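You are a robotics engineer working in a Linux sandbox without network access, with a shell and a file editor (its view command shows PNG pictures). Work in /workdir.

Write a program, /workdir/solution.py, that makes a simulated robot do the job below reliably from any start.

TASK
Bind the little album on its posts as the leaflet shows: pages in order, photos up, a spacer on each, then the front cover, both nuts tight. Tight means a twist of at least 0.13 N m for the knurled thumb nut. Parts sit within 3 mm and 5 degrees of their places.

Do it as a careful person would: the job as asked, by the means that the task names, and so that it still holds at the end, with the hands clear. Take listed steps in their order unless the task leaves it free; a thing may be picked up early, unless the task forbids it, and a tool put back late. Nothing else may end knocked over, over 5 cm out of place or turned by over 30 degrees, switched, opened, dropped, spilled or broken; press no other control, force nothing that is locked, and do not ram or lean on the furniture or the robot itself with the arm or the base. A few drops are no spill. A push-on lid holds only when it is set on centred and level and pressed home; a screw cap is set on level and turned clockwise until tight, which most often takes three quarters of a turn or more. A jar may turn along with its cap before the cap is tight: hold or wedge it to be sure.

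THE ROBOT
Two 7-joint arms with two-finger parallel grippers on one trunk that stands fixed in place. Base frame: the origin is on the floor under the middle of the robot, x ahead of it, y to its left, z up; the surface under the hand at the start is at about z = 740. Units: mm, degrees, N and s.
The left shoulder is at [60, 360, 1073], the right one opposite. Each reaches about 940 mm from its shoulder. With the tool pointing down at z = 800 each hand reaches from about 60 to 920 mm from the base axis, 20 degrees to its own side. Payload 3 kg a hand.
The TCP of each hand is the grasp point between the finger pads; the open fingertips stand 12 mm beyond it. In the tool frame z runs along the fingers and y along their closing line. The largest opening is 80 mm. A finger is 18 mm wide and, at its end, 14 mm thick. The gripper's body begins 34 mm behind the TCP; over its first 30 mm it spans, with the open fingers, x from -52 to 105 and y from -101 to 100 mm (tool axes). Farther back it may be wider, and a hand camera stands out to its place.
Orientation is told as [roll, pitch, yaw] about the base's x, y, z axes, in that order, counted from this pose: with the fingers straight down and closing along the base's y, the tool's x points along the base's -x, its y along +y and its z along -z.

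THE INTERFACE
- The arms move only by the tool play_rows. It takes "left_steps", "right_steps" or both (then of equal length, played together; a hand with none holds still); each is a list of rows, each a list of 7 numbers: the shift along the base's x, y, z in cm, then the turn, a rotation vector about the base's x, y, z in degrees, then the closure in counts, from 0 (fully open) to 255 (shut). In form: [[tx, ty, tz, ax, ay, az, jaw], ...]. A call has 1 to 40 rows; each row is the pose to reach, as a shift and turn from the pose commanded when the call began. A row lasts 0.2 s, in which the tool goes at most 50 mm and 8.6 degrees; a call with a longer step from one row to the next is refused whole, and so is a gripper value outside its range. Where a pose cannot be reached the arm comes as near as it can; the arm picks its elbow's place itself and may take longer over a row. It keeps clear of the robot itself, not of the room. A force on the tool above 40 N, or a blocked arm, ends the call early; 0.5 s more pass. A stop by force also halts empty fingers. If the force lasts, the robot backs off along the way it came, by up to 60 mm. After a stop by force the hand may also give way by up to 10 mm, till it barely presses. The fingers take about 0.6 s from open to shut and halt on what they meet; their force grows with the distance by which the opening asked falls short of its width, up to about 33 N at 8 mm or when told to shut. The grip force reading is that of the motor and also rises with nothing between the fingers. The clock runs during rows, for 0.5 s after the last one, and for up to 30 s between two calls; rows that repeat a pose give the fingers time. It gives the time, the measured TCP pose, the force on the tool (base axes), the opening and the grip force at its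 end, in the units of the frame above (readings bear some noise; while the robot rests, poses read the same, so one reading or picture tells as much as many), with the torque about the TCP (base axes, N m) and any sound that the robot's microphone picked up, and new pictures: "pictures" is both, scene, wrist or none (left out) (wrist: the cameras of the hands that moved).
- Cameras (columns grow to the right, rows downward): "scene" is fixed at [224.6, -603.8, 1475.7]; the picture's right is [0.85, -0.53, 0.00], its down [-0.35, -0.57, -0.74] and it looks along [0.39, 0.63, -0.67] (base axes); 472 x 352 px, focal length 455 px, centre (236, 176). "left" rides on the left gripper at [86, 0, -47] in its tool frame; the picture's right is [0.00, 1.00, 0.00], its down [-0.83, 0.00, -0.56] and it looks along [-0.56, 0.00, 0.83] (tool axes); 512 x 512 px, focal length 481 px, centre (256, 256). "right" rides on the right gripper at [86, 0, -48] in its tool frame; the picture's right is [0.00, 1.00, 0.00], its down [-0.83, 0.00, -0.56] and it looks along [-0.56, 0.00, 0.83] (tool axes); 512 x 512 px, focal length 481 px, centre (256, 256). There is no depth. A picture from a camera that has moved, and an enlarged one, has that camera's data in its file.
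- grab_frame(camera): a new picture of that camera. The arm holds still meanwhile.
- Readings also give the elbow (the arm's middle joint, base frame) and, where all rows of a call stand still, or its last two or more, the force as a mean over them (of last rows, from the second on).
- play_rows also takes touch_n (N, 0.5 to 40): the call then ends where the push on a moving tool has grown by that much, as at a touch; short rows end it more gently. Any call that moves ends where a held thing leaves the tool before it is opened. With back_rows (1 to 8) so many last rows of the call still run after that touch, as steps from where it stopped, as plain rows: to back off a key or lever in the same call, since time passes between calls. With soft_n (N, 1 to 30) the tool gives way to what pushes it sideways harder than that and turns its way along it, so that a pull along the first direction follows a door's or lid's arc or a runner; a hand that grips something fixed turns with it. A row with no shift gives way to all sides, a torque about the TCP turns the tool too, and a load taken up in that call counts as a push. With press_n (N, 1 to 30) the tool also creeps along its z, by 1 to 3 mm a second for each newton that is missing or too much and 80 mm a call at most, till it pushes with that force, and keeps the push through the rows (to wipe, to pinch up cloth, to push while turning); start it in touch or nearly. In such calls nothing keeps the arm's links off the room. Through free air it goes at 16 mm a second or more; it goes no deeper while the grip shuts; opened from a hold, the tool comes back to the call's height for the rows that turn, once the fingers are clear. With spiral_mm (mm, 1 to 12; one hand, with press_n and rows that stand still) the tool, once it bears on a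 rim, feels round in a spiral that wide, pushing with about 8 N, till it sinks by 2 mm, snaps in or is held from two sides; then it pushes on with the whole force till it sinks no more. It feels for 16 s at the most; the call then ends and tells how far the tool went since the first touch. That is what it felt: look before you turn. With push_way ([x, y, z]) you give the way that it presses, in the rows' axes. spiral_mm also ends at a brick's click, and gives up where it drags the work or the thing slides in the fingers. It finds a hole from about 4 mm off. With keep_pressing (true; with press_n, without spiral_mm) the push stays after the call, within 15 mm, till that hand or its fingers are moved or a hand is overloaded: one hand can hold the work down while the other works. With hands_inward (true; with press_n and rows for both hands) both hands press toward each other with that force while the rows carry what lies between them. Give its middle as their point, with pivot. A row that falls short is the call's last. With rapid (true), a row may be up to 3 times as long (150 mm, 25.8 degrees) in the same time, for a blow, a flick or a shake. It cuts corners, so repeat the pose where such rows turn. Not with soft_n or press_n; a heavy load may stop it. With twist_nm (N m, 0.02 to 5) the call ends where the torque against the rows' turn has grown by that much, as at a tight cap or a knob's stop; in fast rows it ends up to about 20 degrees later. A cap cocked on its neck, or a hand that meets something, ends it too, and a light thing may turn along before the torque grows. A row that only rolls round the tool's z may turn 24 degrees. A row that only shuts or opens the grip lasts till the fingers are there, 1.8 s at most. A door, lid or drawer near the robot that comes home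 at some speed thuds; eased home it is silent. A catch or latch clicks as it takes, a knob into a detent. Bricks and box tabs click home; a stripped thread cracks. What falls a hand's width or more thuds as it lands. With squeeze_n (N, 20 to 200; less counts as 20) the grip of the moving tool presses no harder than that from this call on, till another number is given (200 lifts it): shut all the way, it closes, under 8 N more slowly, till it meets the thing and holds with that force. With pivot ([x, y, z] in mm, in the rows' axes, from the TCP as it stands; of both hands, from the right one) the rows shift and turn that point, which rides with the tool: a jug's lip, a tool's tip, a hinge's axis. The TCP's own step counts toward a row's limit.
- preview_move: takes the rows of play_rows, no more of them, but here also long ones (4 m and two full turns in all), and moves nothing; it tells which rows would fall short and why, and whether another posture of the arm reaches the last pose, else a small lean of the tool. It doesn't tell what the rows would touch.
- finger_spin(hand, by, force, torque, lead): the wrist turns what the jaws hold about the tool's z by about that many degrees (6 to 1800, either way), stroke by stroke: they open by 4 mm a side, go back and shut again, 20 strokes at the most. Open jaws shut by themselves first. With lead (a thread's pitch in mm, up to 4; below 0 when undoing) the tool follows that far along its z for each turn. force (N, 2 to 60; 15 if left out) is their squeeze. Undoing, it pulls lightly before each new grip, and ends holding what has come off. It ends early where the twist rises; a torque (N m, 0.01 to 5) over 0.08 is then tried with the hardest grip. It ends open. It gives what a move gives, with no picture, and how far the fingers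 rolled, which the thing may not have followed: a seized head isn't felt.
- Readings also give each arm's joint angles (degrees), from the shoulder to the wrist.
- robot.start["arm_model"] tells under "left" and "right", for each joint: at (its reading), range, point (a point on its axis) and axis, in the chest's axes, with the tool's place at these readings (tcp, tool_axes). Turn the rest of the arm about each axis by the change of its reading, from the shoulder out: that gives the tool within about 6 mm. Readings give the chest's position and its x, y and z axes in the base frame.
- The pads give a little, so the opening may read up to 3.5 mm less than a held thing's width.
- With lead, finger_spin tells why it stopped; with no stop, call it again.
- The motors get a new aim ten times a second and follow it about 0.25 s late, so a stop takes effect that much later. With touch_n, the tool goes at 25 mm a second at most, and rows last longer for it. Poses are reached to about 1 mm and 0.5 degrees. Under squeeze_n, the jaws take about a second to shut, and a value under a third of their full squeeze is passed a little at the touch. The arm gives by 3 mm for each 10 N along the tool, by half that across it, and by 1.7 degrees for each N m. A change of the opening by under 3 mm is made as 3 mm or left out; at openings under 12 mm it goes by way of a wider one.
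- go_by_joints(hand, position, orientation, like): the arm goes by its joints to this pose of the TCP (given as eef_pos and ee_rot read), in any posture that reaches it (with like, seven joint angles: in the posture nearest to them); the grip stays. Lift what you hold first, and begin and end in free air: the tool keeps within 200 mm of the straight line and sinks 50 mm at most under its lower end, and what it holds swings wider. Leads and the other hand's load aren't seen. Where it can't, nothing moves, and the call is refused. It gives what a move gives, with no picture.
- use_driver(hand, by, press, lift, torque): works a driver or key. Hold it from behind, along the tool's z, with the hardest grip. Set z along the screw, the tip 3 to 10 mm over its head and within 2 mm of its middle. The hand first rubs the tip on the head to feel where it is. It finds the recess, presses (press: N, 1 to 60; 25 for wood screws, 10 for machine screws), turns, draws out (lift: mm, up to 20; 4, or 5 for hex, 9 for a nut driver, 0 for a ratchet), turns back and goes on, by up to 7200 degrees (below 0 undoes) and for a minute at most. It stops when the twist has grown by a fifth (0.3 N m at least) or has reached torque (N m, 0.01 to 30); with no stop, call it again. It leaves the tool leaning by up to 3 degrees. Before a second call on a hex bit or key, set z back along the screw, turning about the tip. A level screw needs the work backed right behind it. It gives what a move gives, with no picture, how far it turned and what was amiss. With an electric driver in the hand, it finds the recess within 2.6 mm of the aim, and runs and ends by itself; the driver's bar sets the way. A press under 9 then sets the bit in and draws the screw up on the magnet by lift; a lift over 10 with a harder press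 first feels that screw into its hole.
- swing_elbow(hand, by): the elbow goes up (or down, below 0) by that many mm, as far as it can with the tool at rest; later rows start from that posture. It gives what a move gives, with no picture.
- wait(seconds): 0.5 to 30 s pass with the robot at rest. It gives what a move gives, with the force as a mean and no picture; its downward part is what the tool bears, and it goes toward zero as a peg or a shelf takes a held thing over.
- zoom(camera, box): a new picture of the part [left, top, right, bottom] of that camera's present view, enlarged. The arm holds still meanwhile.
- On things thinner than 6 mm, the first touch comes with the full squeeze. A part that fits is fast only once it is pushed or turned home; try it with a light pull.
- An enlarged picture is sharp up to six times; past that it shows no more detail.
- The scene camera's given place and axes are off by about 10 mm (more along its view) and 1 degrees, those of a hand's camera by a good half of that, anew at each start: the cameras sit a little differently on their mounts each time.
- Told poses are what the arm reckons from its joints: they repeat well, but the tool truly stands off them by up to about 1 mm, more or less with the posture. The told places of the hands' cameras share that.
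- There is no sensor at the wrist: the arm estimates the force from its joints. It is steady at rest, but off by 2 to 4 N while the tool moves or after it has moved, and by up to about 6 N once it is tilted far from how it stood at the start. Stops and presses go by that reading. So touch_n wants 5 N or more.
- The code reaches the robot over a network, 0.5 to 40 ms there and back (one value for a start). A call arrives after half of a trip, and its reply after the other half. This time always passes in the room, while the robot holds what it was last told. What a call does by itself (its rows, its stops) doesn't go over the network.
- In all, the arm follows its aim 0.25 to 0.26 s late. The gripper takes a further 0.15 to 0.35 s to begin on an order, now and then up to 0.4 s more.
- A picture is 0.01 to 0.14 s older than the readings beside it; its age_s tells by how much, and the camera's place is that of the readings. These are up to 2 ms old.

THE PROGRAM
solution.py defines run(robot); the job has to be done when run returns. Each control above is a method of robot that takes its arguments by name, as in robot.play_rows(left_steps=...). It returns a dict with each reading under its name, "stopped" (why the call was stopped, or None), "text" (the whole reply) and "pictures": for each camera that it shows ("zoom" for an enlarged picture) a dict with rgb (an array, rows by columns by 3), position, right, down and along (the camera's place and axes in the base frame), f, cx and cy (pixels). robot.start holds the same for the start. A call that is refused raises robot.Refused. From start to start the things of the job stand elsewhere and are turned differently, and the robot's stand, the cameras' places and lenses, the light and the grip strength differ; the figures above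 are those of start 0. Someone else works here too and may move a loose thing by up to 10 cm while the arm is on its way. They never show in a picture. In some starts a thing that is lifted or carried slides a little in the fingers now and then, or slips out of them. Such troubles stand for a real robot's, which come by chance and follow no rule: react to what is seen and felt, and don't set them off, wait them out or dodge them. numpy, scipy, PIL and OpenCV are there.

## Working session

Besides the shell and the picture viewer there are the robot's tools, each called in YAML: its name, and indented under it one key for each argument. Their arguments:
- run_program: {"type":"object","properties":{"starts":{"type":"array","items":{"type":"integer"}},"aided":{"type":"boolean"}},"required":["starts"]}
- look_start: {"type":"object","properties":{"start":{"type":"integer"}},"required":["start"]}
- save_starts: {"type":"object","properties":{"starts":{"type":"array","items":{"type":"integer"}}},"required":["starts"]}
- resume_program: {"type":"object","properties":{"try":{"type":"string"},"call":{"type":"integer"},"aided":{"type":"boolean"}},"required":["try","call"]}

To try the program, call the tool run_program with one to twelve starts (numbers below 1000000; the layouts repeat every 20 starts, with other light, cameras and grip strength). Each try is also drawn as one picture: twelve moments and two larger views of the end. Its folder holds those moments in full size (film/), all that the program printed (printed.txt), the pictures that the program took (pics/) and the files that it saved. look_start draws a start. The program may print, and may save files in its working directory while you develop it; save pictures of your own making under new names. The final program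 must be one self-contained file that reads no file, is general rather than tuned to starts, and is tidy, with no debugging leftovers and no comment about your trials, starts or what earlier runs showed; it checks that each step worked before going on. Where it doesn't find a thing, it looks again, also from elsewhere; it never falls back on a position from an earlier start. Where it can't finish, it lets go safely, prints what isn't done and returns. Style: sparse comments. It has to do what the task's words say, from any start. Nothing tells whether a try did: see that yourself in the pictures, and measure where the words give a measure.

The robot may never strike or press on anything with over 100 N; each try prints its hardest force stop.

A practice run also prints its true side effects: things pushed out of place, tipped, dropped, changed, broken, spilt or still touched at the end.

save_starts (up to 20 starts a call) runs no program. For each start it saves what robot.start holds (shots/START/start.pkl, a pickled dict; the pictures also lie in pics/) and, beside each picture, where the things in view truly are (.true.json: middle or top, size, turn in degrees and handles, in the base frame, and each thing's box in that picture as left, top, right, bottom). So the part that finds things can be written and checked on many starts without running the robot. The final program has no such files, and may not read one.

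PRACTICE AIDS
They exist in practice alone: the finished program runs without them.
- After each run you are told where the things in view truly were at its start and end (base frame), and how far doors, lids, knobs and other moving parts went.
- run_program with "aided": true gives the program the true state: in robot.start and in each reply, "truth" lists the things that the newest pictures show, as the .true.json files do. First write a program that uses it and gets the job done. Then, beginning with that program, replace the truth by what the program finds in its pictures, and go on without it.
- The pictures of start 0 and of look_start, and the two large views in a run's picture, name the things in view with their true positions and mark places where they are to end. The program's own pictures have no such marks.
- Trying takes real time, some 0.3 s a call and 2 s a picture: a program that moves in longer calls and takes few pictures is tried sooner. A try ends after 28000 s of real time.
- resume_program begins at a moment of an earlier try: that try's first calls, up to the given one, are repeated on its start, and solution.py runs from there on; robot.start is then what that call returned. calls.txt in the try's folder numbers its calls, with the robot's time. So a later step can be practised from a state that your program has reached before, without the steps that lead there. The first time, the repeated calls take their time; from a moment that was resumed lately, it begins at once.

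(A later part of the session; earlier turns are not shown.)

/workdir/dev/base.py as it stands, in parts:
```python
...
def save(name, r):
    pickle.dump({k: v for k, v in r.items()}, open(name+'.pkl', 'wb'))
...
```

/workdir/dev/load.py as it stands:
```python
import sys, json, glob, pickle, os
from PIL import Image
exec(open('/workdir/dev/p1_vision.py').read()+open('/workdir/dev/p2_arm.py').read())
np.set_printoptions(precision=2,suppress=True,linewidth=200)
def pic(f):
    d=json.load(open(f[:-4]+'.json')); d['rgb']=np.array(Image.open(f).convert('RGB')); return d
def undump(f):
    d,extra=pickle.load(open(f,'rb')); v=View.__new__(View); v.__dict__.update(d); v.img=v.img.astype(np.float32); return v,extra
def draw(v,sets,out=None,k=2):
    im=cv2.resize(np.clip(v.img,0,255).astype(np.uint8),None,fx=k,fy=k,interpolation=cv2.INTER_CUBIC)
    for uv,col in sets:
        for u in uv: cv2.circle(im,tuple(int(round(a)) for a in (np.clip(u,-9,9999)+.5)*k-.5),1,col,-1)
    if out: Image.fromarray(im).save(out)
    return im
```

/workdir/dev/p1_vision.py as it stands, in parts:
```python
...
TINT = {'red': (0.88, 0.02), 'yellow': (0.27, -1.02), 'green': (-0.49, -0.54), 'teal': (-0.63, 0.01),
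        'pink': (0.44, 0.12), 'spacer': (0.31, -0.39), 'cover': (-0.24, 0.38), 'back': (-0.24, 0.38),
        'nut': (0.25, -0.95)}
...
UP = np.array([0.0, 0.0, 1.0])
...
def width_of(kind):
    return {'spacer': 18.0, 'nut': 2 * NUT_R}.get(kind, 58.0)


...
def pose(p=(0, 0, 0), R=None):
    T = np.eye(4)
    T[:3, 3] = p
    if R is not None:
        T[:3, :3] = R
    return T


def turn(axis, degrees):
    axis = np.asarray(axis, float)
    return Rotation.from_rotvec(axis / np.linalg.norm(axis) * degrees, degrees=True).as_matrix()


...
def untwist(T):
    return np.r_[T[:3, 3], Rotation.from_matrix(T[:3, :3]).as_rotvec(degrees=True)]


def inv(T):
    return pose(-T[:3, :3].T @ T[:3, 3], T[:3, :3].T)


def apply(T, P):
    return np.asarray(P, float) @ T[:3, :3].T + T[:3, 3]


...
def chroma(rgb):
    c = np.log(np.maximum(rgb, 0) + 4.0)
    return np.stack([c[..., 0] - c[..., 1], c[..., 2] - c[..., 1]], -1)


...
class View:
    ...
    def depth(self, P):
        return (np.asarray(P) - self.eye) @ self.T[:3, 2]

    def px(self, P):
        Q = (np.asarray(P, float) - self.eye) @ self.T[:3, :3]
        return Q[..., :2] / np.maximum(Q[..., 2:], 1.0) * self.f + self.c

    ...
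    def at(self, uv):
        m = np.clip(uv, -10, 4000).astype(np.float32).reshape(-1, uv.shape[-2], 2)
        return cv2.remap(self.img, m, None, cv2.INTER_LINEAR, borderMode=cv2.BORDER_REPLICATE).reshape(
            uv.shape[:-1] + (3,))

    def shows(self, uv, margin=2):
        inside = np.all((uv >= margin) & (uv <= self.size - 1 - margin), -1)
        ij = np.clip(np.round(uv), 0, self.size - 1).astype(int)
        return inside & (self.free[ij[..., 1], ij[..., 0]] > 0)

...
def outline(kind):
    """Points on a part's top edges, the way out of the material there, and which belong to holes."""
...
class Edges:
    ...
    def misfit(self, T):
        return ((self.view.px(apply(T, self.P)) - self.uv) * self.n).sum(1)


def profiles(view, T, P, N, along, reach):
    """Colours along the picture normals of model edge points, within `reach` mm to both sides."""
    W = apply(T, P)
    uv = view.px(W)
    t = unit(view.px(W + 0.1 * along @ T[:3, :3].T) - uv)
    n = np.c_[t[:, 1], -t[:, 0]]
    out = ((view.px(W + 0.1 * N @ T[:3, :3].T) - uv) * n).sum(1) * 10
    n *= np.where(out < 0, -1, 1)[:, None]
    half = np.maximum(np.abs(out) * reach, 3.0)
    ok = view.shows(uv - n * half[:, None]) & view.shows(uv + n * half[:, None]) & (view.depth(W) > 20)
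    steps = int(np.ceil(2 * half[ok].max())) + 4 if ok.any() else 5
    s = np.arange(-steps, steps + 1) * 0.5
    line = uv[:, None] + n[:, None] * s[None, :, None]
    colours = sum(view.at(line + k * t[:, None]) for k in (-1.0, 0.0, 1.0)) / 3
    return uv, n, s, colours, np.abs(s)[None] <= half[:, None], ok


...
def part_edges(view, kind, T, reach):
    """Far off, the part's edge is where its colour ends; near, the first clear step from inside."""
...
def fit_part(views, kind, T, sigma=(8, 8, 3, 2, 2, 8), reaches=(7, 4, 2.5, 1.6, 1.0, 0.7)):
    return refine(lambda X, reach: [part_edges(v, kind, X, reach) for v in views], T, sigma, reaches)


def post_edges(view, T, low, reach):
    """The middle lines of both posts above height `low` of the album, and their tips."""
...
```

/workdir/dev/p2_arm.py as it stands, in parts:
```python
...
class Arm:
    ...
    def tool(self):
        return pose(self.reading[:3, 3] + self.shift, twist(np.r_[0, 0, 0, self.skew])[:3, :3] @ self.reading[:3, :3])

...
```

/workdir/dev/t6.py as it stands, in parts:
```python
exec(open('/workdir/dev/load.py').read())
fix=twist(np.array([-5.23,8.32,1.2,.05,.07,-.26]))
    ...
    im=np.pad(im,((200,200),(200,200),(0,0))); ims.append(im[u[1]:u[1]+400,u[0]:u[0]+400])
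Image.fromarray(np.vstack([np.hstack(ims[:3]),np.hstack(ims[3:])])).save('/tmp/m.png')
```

```bash
cd /workdir; cat > dev/show.py <<'E'
exec(open('/workdir/dev/load.py').read())
# usage: show.py cols file.pkl ... ; overlays the expected pose (green) and refit edges (red)
cols=int(sys.argv[1]); ims=[]
for f in sys.argv[2:]:
    v,ex=undump(f); name=os.path.basename(f)[:-4]; kind=name.split('_')[-1]
    sets=[]
    T=ex.get('T'); T=v.tool@ex['H'] if 'H' in ex else T
    if 'nutpost' in name: kind='nut'
    if T is not None and kind in TINT:
        T2,fit,_=fit_part([v],kind,T,(6,3,3,1,6,2))
        e=part_edges(v,kind,T2,.7)
        sets=[(e.uv,(255,255,0))]
        if kind!='nut': sets.append((v.px(apply(T,outline(kind)[0])),(0,255,0)))
        print(name,'grey',v.grey,untwist(inv(T)@T2),round(fit,2))
    im=draw(v,sets,k=1).copy(); cv2.putText(im,f.split('/')[-2][4:]+' '+name,(4,14),0,.5,(255,255,0)); ims.append(im)
while len(ims)%cols: ims.append(0*ims[0])
Image.fromarray(np.vstack([np.hstack(ims[i:i+cols]) for i in range(0,len(ims),cols)])).save('/tmp/m.png')
E
python3 dev/show.py 3 $(ls runs/008_start2/*.pkl | tail -1) $(ls runs/008_start10/*.pkl | tail -1) $(ls runs/008_start3/*loc_spacer.pkl | tail -2) $(ls runs/008_start3/*held_spacer.pkl | tail -1) $(ls runs/008_start3/*leaflet.pkl)
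```

```text
v012_held_red grey [0.01 0.02] [0. 0. 0. 0. 0. 0.] 0.0
v013_held_red grey [-0.05  0.07] [0. 0. 0. 0. 0. 0.] 0.0
v084_loc_spacer grey [ 0.29 -0.15] [ 1.23 -4.56 -2.28  0.08  1.07  0.19] 0.59
v085_loc_spacer grey [ 0.29 -0.14] [ 0.    0.27 -0.29 -0.   -0.48  0.04] 0.66
v094_held_spacer grey [ 0.29 -0.14] [-0.13 -0.05  0.02 -0.01 -0.02 -0.04] 0.55
```

View /tmp/m.png

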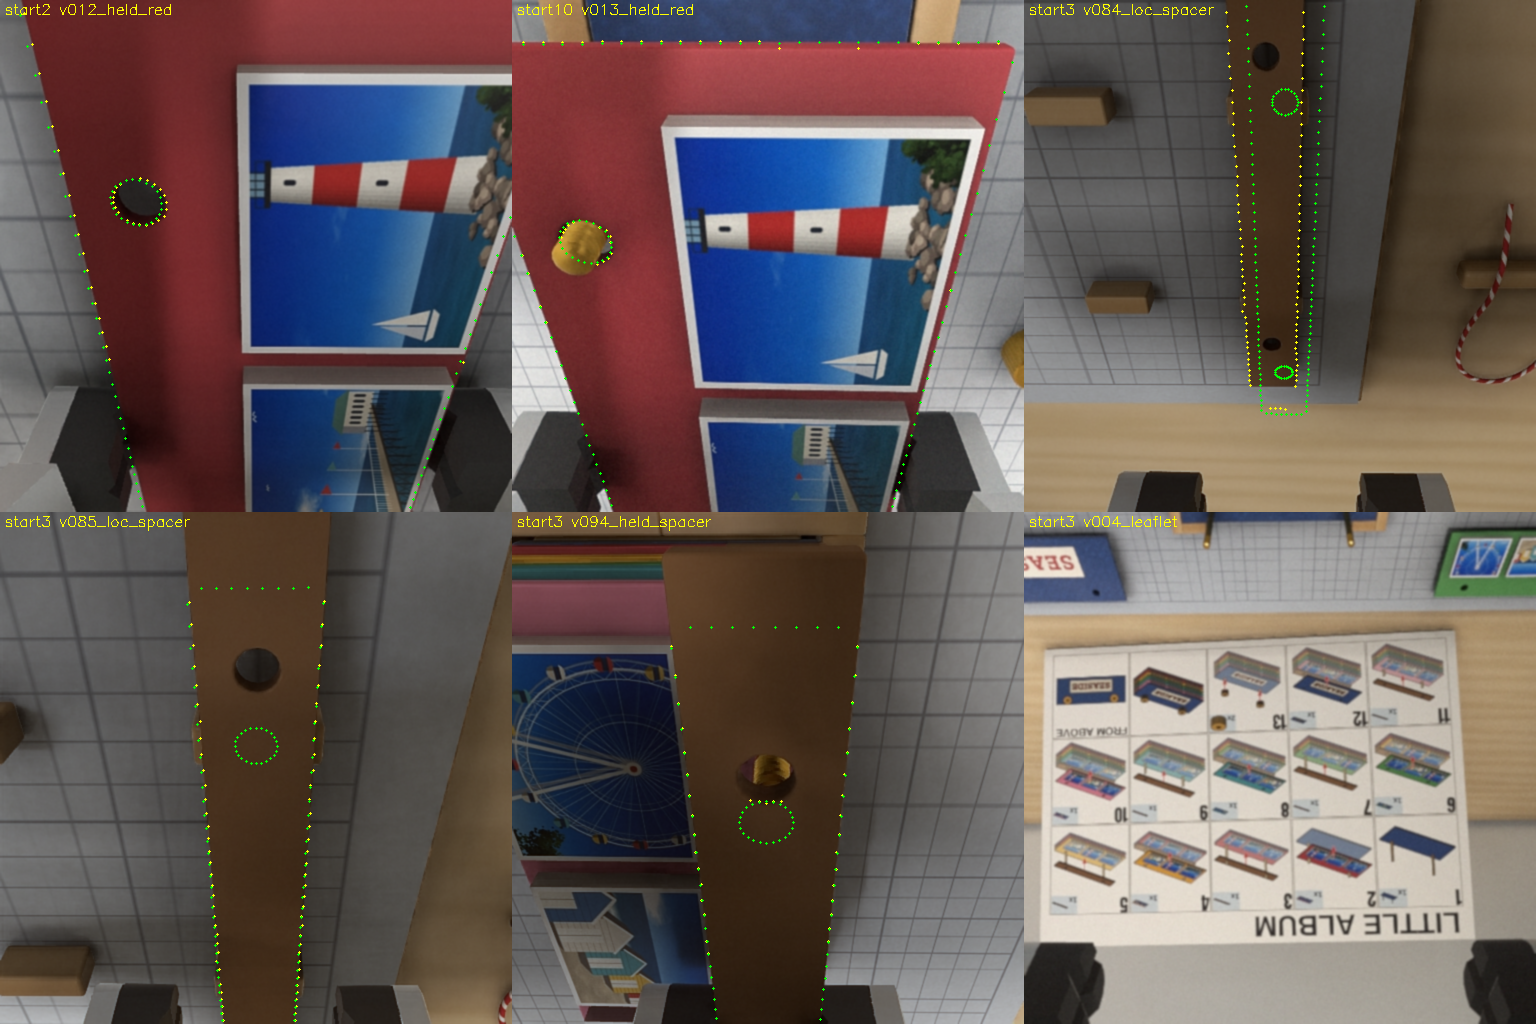

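```bash
cd /workdir; sed -n 2,3p runs/008_start3/printed.txt; cat > dev/t7.py <<'E'
exec(open('/workdir/dev/load.py').read())
ims=[]
for run,A in (('008_start3',(585,-70,766.5)),('008_start10',(684.1,-119,765.7))):
    fs=sorted(glob.glob(f'runs/{run}/*posts.pkl'))[:2]
    if run.endswith('t3'): fs+=sorted(glob.glob(f'runs/{run}/*seat_yellow.pkl'))
    else: fs+=sorted(glob.glob(f'runs/{run}/*posts.pkl'))[3:]
    for f in fs:
        v,_=undump(f); T=pose(A,turn(UP,-90))
        e=post_edges(v,T,3.5,3)
        ims.append(draw(v,[(e.uv,(255,0,0)),(v.px(apply(T,[(x,20,52) for x in (-50,50)])),(0,255,0))],k=1))
Image.fromarray(np.vstack([np.hstack(ims[:3]),np.hstack(ims[3:])])).save('/tmp/m.png')
E
python3 dev/t7.py
```

```text
calib left [ 1.01 -6.37  3.07  0.5  -0.58 -0.03] [0.51 0.61 0.36] 0.19 5 754.37
album left [585.85 -69.77 766.38] -89.88 0.87 [0.08 0.11]
```

View /tmp/m.png

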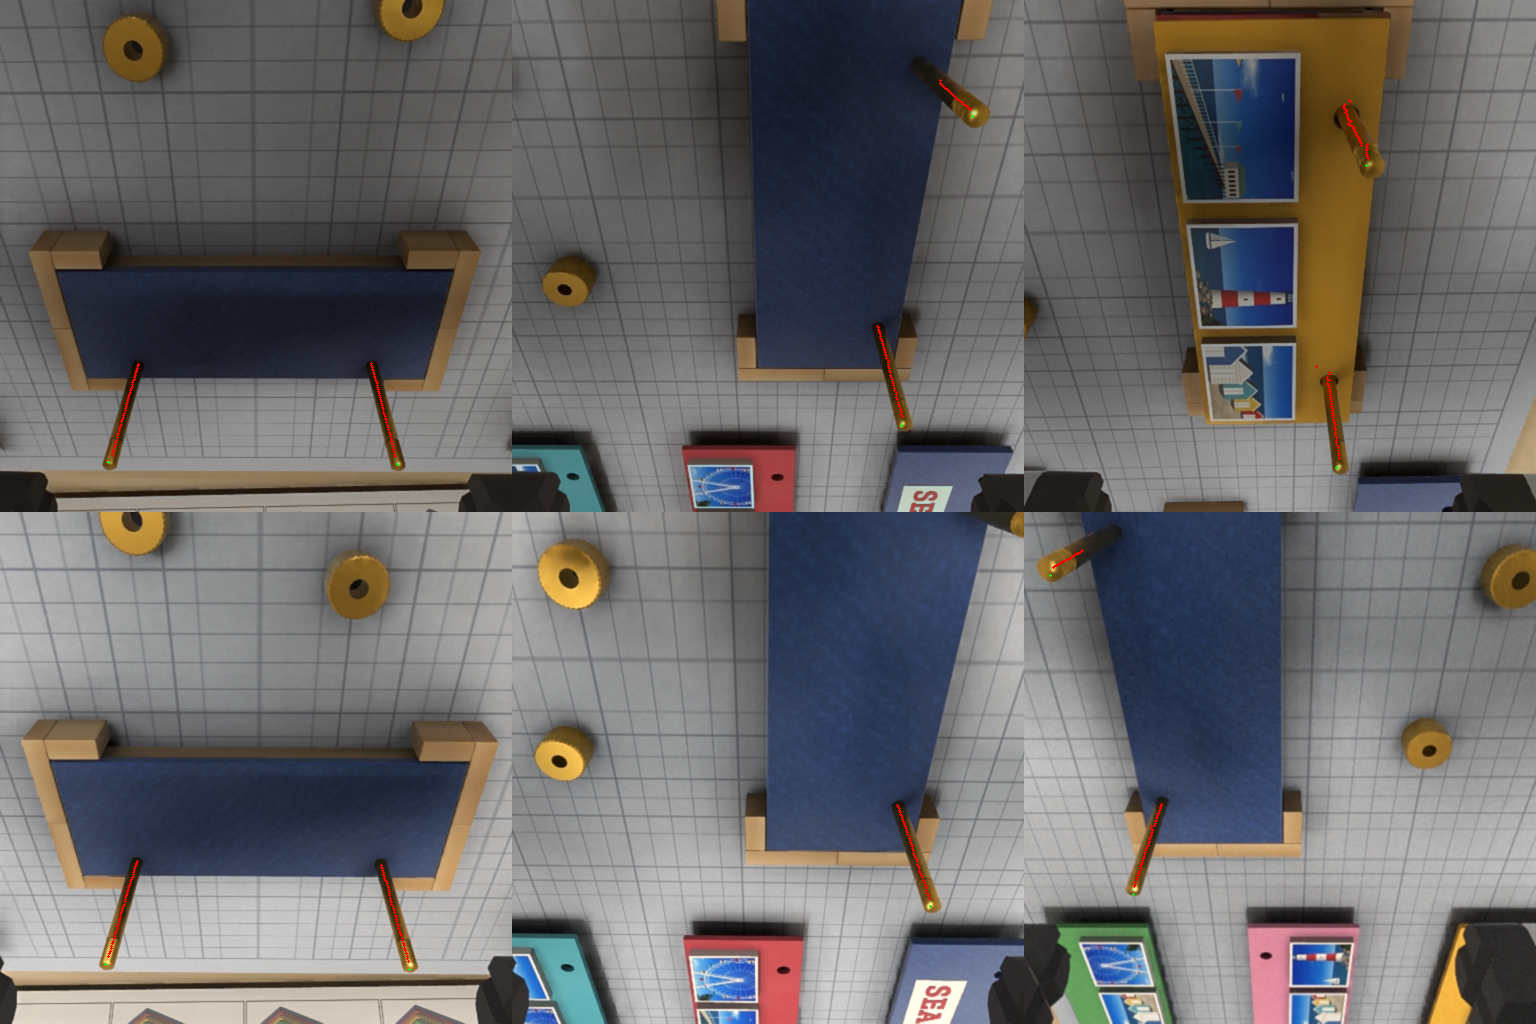

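```bash
cd /workdir; python3 - <<'E'
s=open('dev/p1_vision.py').read()
s=s.replace('''    ok = view.shows(uv - n * half[:, None]) & view.shows(uv + n * half[:, None]) & (view.depth(W) > 20)
    steps = int(np.ceil(2 * half[ok].max())) + 4 if ok.any() else 5
    s = np.arange(-steps, steps + 1) * 0.5
    line = uv[:, None] + n[:, None] * s[None, :, None]
    colours = sum(view.at(line + k * t[:, None]) for k in (-1.0, 0.0, 1.0)) / 3
    return uv, n, s, colours, np.abs(s)[None] <= half[:, None], ok
''','''    ok = view.shows(uv - 3 * n) & view.shows(uv + 3 * n) & (view.depth(W) > 20)
    steps = int(np.ceil(2 * half[ok].max())) + 4 if ok.any() else 5
    s = np.arange(-steps, steps + 1) * 0.5
    line = uv[:, None] + n[:, None] * s[None, :, None]
    colours = sum(view.at(line + k * t[:, None]) for k in (-1.0, 0.0, 1.0)) / 3
    return uv, n, s, colours, (np.abs(s)[None] <= half[:, None]) & view.shows(line), ok
''')
open('dev/p1_vision.py','w').write(s)
E
cat > dev/t8.py <<'E'
exec(open('/workdir/dev/load.py').read())
fs=sorted(glob.glob('runs/008_start3/*held*.pkl'))+sorted(glob.glob('runs/008_start10/*held*.pkl'))+sorted(glob.glob('runs/008_start2/*held*.pkl'))
last=None;k=0
for f in fs:
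    v,ex=undump(f); kind=f[:-4].split('_')[-1]; n=int(os.path.basename(f)[1:4])
    if last is None or n!=last+1: H0=ex['H']; k=0; print(f[8:],'planned depth',inv(H0)[2,3].round(2))
    last=n;k+=1
    if k>3: continue
    T0=v.tool@H0
    T,fit,_=fit_part([v],kind,T0,(6,1,3,.7,6,.6))
    Tz,fz,_=fit_part([v],kind,T0,(6,1,.01,.01,.01,.3),(3,1.6,1,.7))
    e=part_edges(v,kind,Tz,.7); zoom=v.f/v.depth(apply(Tz,e.P)); m=-e.misfit(Tz)/zoom; b=width_of(kind)/2
    g=lambda s: np.median(m[s]).round(2) if s.sum()>3 else np.nan
    side=np.abs(np.abs(e.P[:,1])-b)<.01; end=np.abs(e.P[:,0])>73.9; hole=~side&~end
    near=np.abs(e.P[:,0])>50
    print('  free',untwist(inv(T0)@T),round(fit,2),'| fixed',untwist(inv(T0)@Tz)[[0,1,5]],round(fz,2),'out: sides',g(side&(e.P[:,1]>0)),g(side&(e.P[:,1]<0)),'end',g(end),'hole near/far',g(hole&near),g(hole&~near))
E
python3 dev/t8.py
```

```text
_start3/v011_held_red.pkl planned depth 7.05
  free [ 0.23 -0.78  0.57 -0.49 -0.02 -0.2 ] 0.99 | fixed [-0.16 -0.63 -0.18] 0.82 out: sides 0.0 0.57 end 0.01 hole near/far -0.08 -0.08
  free [-0.03 -0.48 -0.52 -0.8  -1.03 -0.44] 0.76 | fixed [-0.13 -0.61 -0.2 ] 0.59 out: sides -0.05 0.61 end -0.16 hole near/far -0.14 -0.03
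  free [-0.05 -0.54 -0.64 -0.75 -1.2  -0.43] 0.68 | fixed [-0.27 -0.73 -0.11] 0.33 out: sides -0.01 0.61 end -0.18 hole near/far -0.11 -0.08
_start3/v017_held_spacer.pkl planned depth 6.6
  free [ 0.04  0.09  0.51 -0.02 -0.71  0.09] 0.98 | fixed [-0.1   0.08  0.09] 0.98 out: sides -0.04 -0.04 end 0.06 hole near/far -0.01 -0.05
  free [-0.14  0.04 -0.48  0.01  0.44  0.03] 0.92 | fixed [-0.17  0.04  0.02] 0.97 out: sides -0.04 -0.02 end -0.04 hole near/far -0.0 0.01
  free [ 0.05  0.03  0.32  0.04 -0.31  0.1 ] 0.77 | fixed [0.03 0.01 0.08] 0.73 out: sides -0.0 -0.03 end 0.12 hole near/far 0.04 -0.16
_start3/v024_held_yellow.pkl planned depth 7.3
  free [ 0.24 -0.07  0.27  0.02 -0.01  0.02] 0.77 | fixed [ 0.39  0.03 -0.03] 0.76 out: sides 0.02 nan end 0.04 hole near/far -0.05 -0.11
  free [-0.81 -0.82  1.33 -0.32  0.07 -0.24] 0.84 | fixed [0.52 0.19 0.19] 0.58 out: sides -0.01 nan end -0.19 hole near/far -0.1 -0.03
  free [-0.79 -0.79  1.28 -0.28  0.06 -0.23] 0.84 | fixed [0.48 0.15 0.15] 0.54 out: sides 0.01 nan end -0.19 hole near/far -0.08 -0.07
_start3/v035_held_spacer.pkl planned depth 7.09
  free [-0.15  0.22  0.37 -0.02 -0.48  0.13] 0.98 | fixed [-0.23  0.2   0.1 ] 0.98 out: sides -0.0 -0.02 end 0.06 hole near/far 0.0 -0.04
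  free [-0.27  0.23 -0.22  0.01  0.2   0.12] 0.92 | fixed [-0.28  0.2   0.09] 0.92 out: sides -0.02 -0.01 end -0.03 hole near/far 0.0 -0.0
  free [-0.36  0.3  -0.15 -0.06  0.3   0.2 ] 0.78 | fixed [-0.23  0.26  0.15] 0.8 out: sides -0.0 0.03 end 0.02 hole near/far -0.03 -0.08
_start3/v042_held_green.pkl planned depth 8.08
  free [ 0.81 -0.11  0.04 -0.03  0.05  0.19] 0.8 | fixed [ 0.86 -0.12  0.12] 0.8 out: sides -0.01 nan end -0.03 hole near/far -0.13 -0.1
  free [-0.62 -1.14  1.71 -0.41 -0.2  -0.2 ] 0.83 | fixed [ 0.7  -0.21  0.03] 0.63 out: sides 0.01 nan end 0.05 hole near/far -0.07 -0.08
  free [-0.75 -1.14  1.64 -0.39  0.07 -0.07] 0.75 | fixed [ 0.68 -0.18  0.08] 0.42 out: sides 0.01 nan end -0.12 hole near/far -0.05 -0.21
_start3/v052_held_spacer.pkl planned depth 6.83
  free [-5.04  0.37  0.05 -0.02 -0.19  0.02] 0.85 | fixed [0.74 0.36 0.  ] 0.53 out: sides -0.03 -0.01 end nan hole near/far 0.02 nan
  free [-5.1   0.39 -1.18 -0.11 -0.73  0.11] 0.83 | fixed [-0.01  0.63 -0.04] 0.3 out: sides -0.65 -0.03 end nan hole near/far nan nan
  free [-5.09  0.33 -1.46 -0.02 -0.54  0.08] 0.73 | fixed [-2.67  0.58 -0.07] 0.29 out: sides -0.57 -0.04 end nan hole near/far nan nan
_start3/v059_held_teal.pkl planned depth 6.8
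  free [ 0.15 -0.63  0.19 -0.35  0.02  0.06] 0.97 | fixed [ 0.09 -0.61 -0.01] 0.92 out: sides 0.01 0.12 end 0.0 hole near/far -0.03 -0.09
  free [ 0.05 -0.55 -4.11  0.24 -0.29  0.36] 0.81 | fixed [1.26 1.48 0.18] 0.31 out: sides nan -0.01 end -0.25 hole near/far nan nan
  free [ 0.11 -0.67 -4.12  0.82 -0.46  0.43] 0.72 | fixed [1.34 1.49 0.16] 0.36 out: sides nan -0.01 end 0.01 hole near/far nan nan
_start3/v065_held_spacer.pkl planned depth 7.19
  free [ 0.26  0.53  0.46 -0.    0.24  0.  ] 0.89 | fixed [0.81 0.53 0.  ] 0.85 out: sides 0.1 0.1 end -0.29 hole near/far -0.04 -0.03
  free [ 0.14  0.52  0.5  -0.03  0.35 -0.02] 0.98 | fixed [ 0.79  0.52 -0.03] 0.88 out: sides 0.12 0.13 end 0.33 hole near/far -0.03 -0.08
  free [ 0.33  0.54  1.72  0.01 -0.86  0.01] 0.84 | fixed [ 1.04  0.51 -0.04] 0.61 out: sides 0.11 0.16 end 0.61 hole near/far -0.18 -0.22
_start3/v074_held_pink.pkl planned depth 6.74
  free [ 0.22  0.86 -0.13  0.07 -0.36 -0.31] 0.48 | fixed [ 0.25  0.64 -0.12] 0.46 out: sides 0.12 nan end 0.25 hole near/far -0.04 -0.23
  free [-0.52  0.97  0.03 -0.02 -0.7  -0.33] 0.52 | fixed [0.32 0.79 0.05] 0.49 out: sides 0.13 nan end 0.3 hole near/far -0.05 -0.14
  free [-1.35 -0.46  2.03 -0.02 -0.28 -0.27] 0.74 | fixed [ 0.2   0.75 -0.01] 0.35 out: sides 0.11 nan end 0.19 hole near/far -0.04 -0.32
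_start3/v086_held_spacer.pkl planned depth 7.81
  free [-6.78  0.01  0.06  0.02 -0.32 -0.04] 0.86 | fixed [-0.52 -0.   -0.07] 0.52 out: sides -0.04 -0.05 end nan hole near/far nan nan
  free [-0.29  0.04 -0.09 -0.02 -0.16 -0.06] 0.56 | fixed [-0.48  0.06 -0.04] 0.56 out: sides -0.04 -0.04 end nan hole near/far nan nan
  free [-0.35  0.02 -0.16 -0.01 -0.08 -0.06] 0.53 | fixed [-0.53  0.07  0.01] 0.52 out: sides -0.03 -0.04 end nan hole near/far 0.02 nan
_start10/v011_held_red.pkl planned depth 7.04
  free [ 0.14 -0.65  0.22 -0.49  0.01 -0.06] 0.88 | fixed [ 0.1  -0.67 -0.14] 0.83 out: sides 0.04 0.1 end -0.02 hole near/far -0.12 -0.06
  free [ 0.61 -1.    0.01 -0.09 -0.12 -0.  ] 0.8 | fixed [ 0.56 -0.99 -0.05] 0.8 out: sides -0.03 0.03 end 0.13 hole near/far 0.04 -0.1
  free [ 0.52 -1.05  0.15  0.28  0.2  -0.11] 0.68 | fixed [ 0.5  -1.04 -0.04] 0.67 out: sides 0.02 -0.0 end 0.19 hole near/far 0.03 -0.04
_start2/v012_held_red.pkl planned depth 7.01
  free [ 0.23 -0.5   0.05  0.08 -0.25 -0.13] 0.81 | fixed [ 0.1  -0.49 -0.01] 0.79 out: sides -0.0 nan end nan hole near/far -0.09 -0.1
```

```bash
cd /workdir; cat > dev/t9.py <<'E'
exec(open('/workdir/dev/load.py').read())
import matplotlib; matplotlib.use('Agg')
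E
python3 -c "import matplotlib; print(matplotlib.__version__)"; cat > dev/t9.py <<'E'
exec(open('/workdir/dev/load.py').read())
rows=[]
for f in sorted(glob.glob('runs/008_*/*leaflet.pkl')):
    v,ex=undump(f); img=v.img[::-1,::-1]; c=chroma(img)
    a=cv2.resize(np.clip(img,0,255).astype(np.uint8),None,fx=1.4,fy=1.4,interpolation=cv2.INTER_CUBIC)
    hue=(np.degrees(np.arctan2(c[...,1],c[...,0]))%360); sat=np.linalg.norm(c,axis=2)
    hsv=np.dstack([hue/2,255+0*hue,np.clip(sat/0.9,0,1)*255]).astype(np.uint8)
    b=cv2.resize(cv2.cvtColor(hsv,cv2.COLOR_HSV2RGB),None,fx=1.4,fy=1.4,interpolation=cv2.INTER_NEAREST)
    rows.append(np.hstack([a,b])[120:500])
Image.fromarray(np.vstack(rows)).save('/tmp/m.png')
E
python3 dev/t9.py
```

```text
Traceback (most recent call last):
  File "<string>", line 1, in <module>
    import matplotlib; print(matplotlib.__version__)
    ^^^^^^^^^^^^^^^^^
ModuleNotFoundError: No module named 'matplotlib'
```

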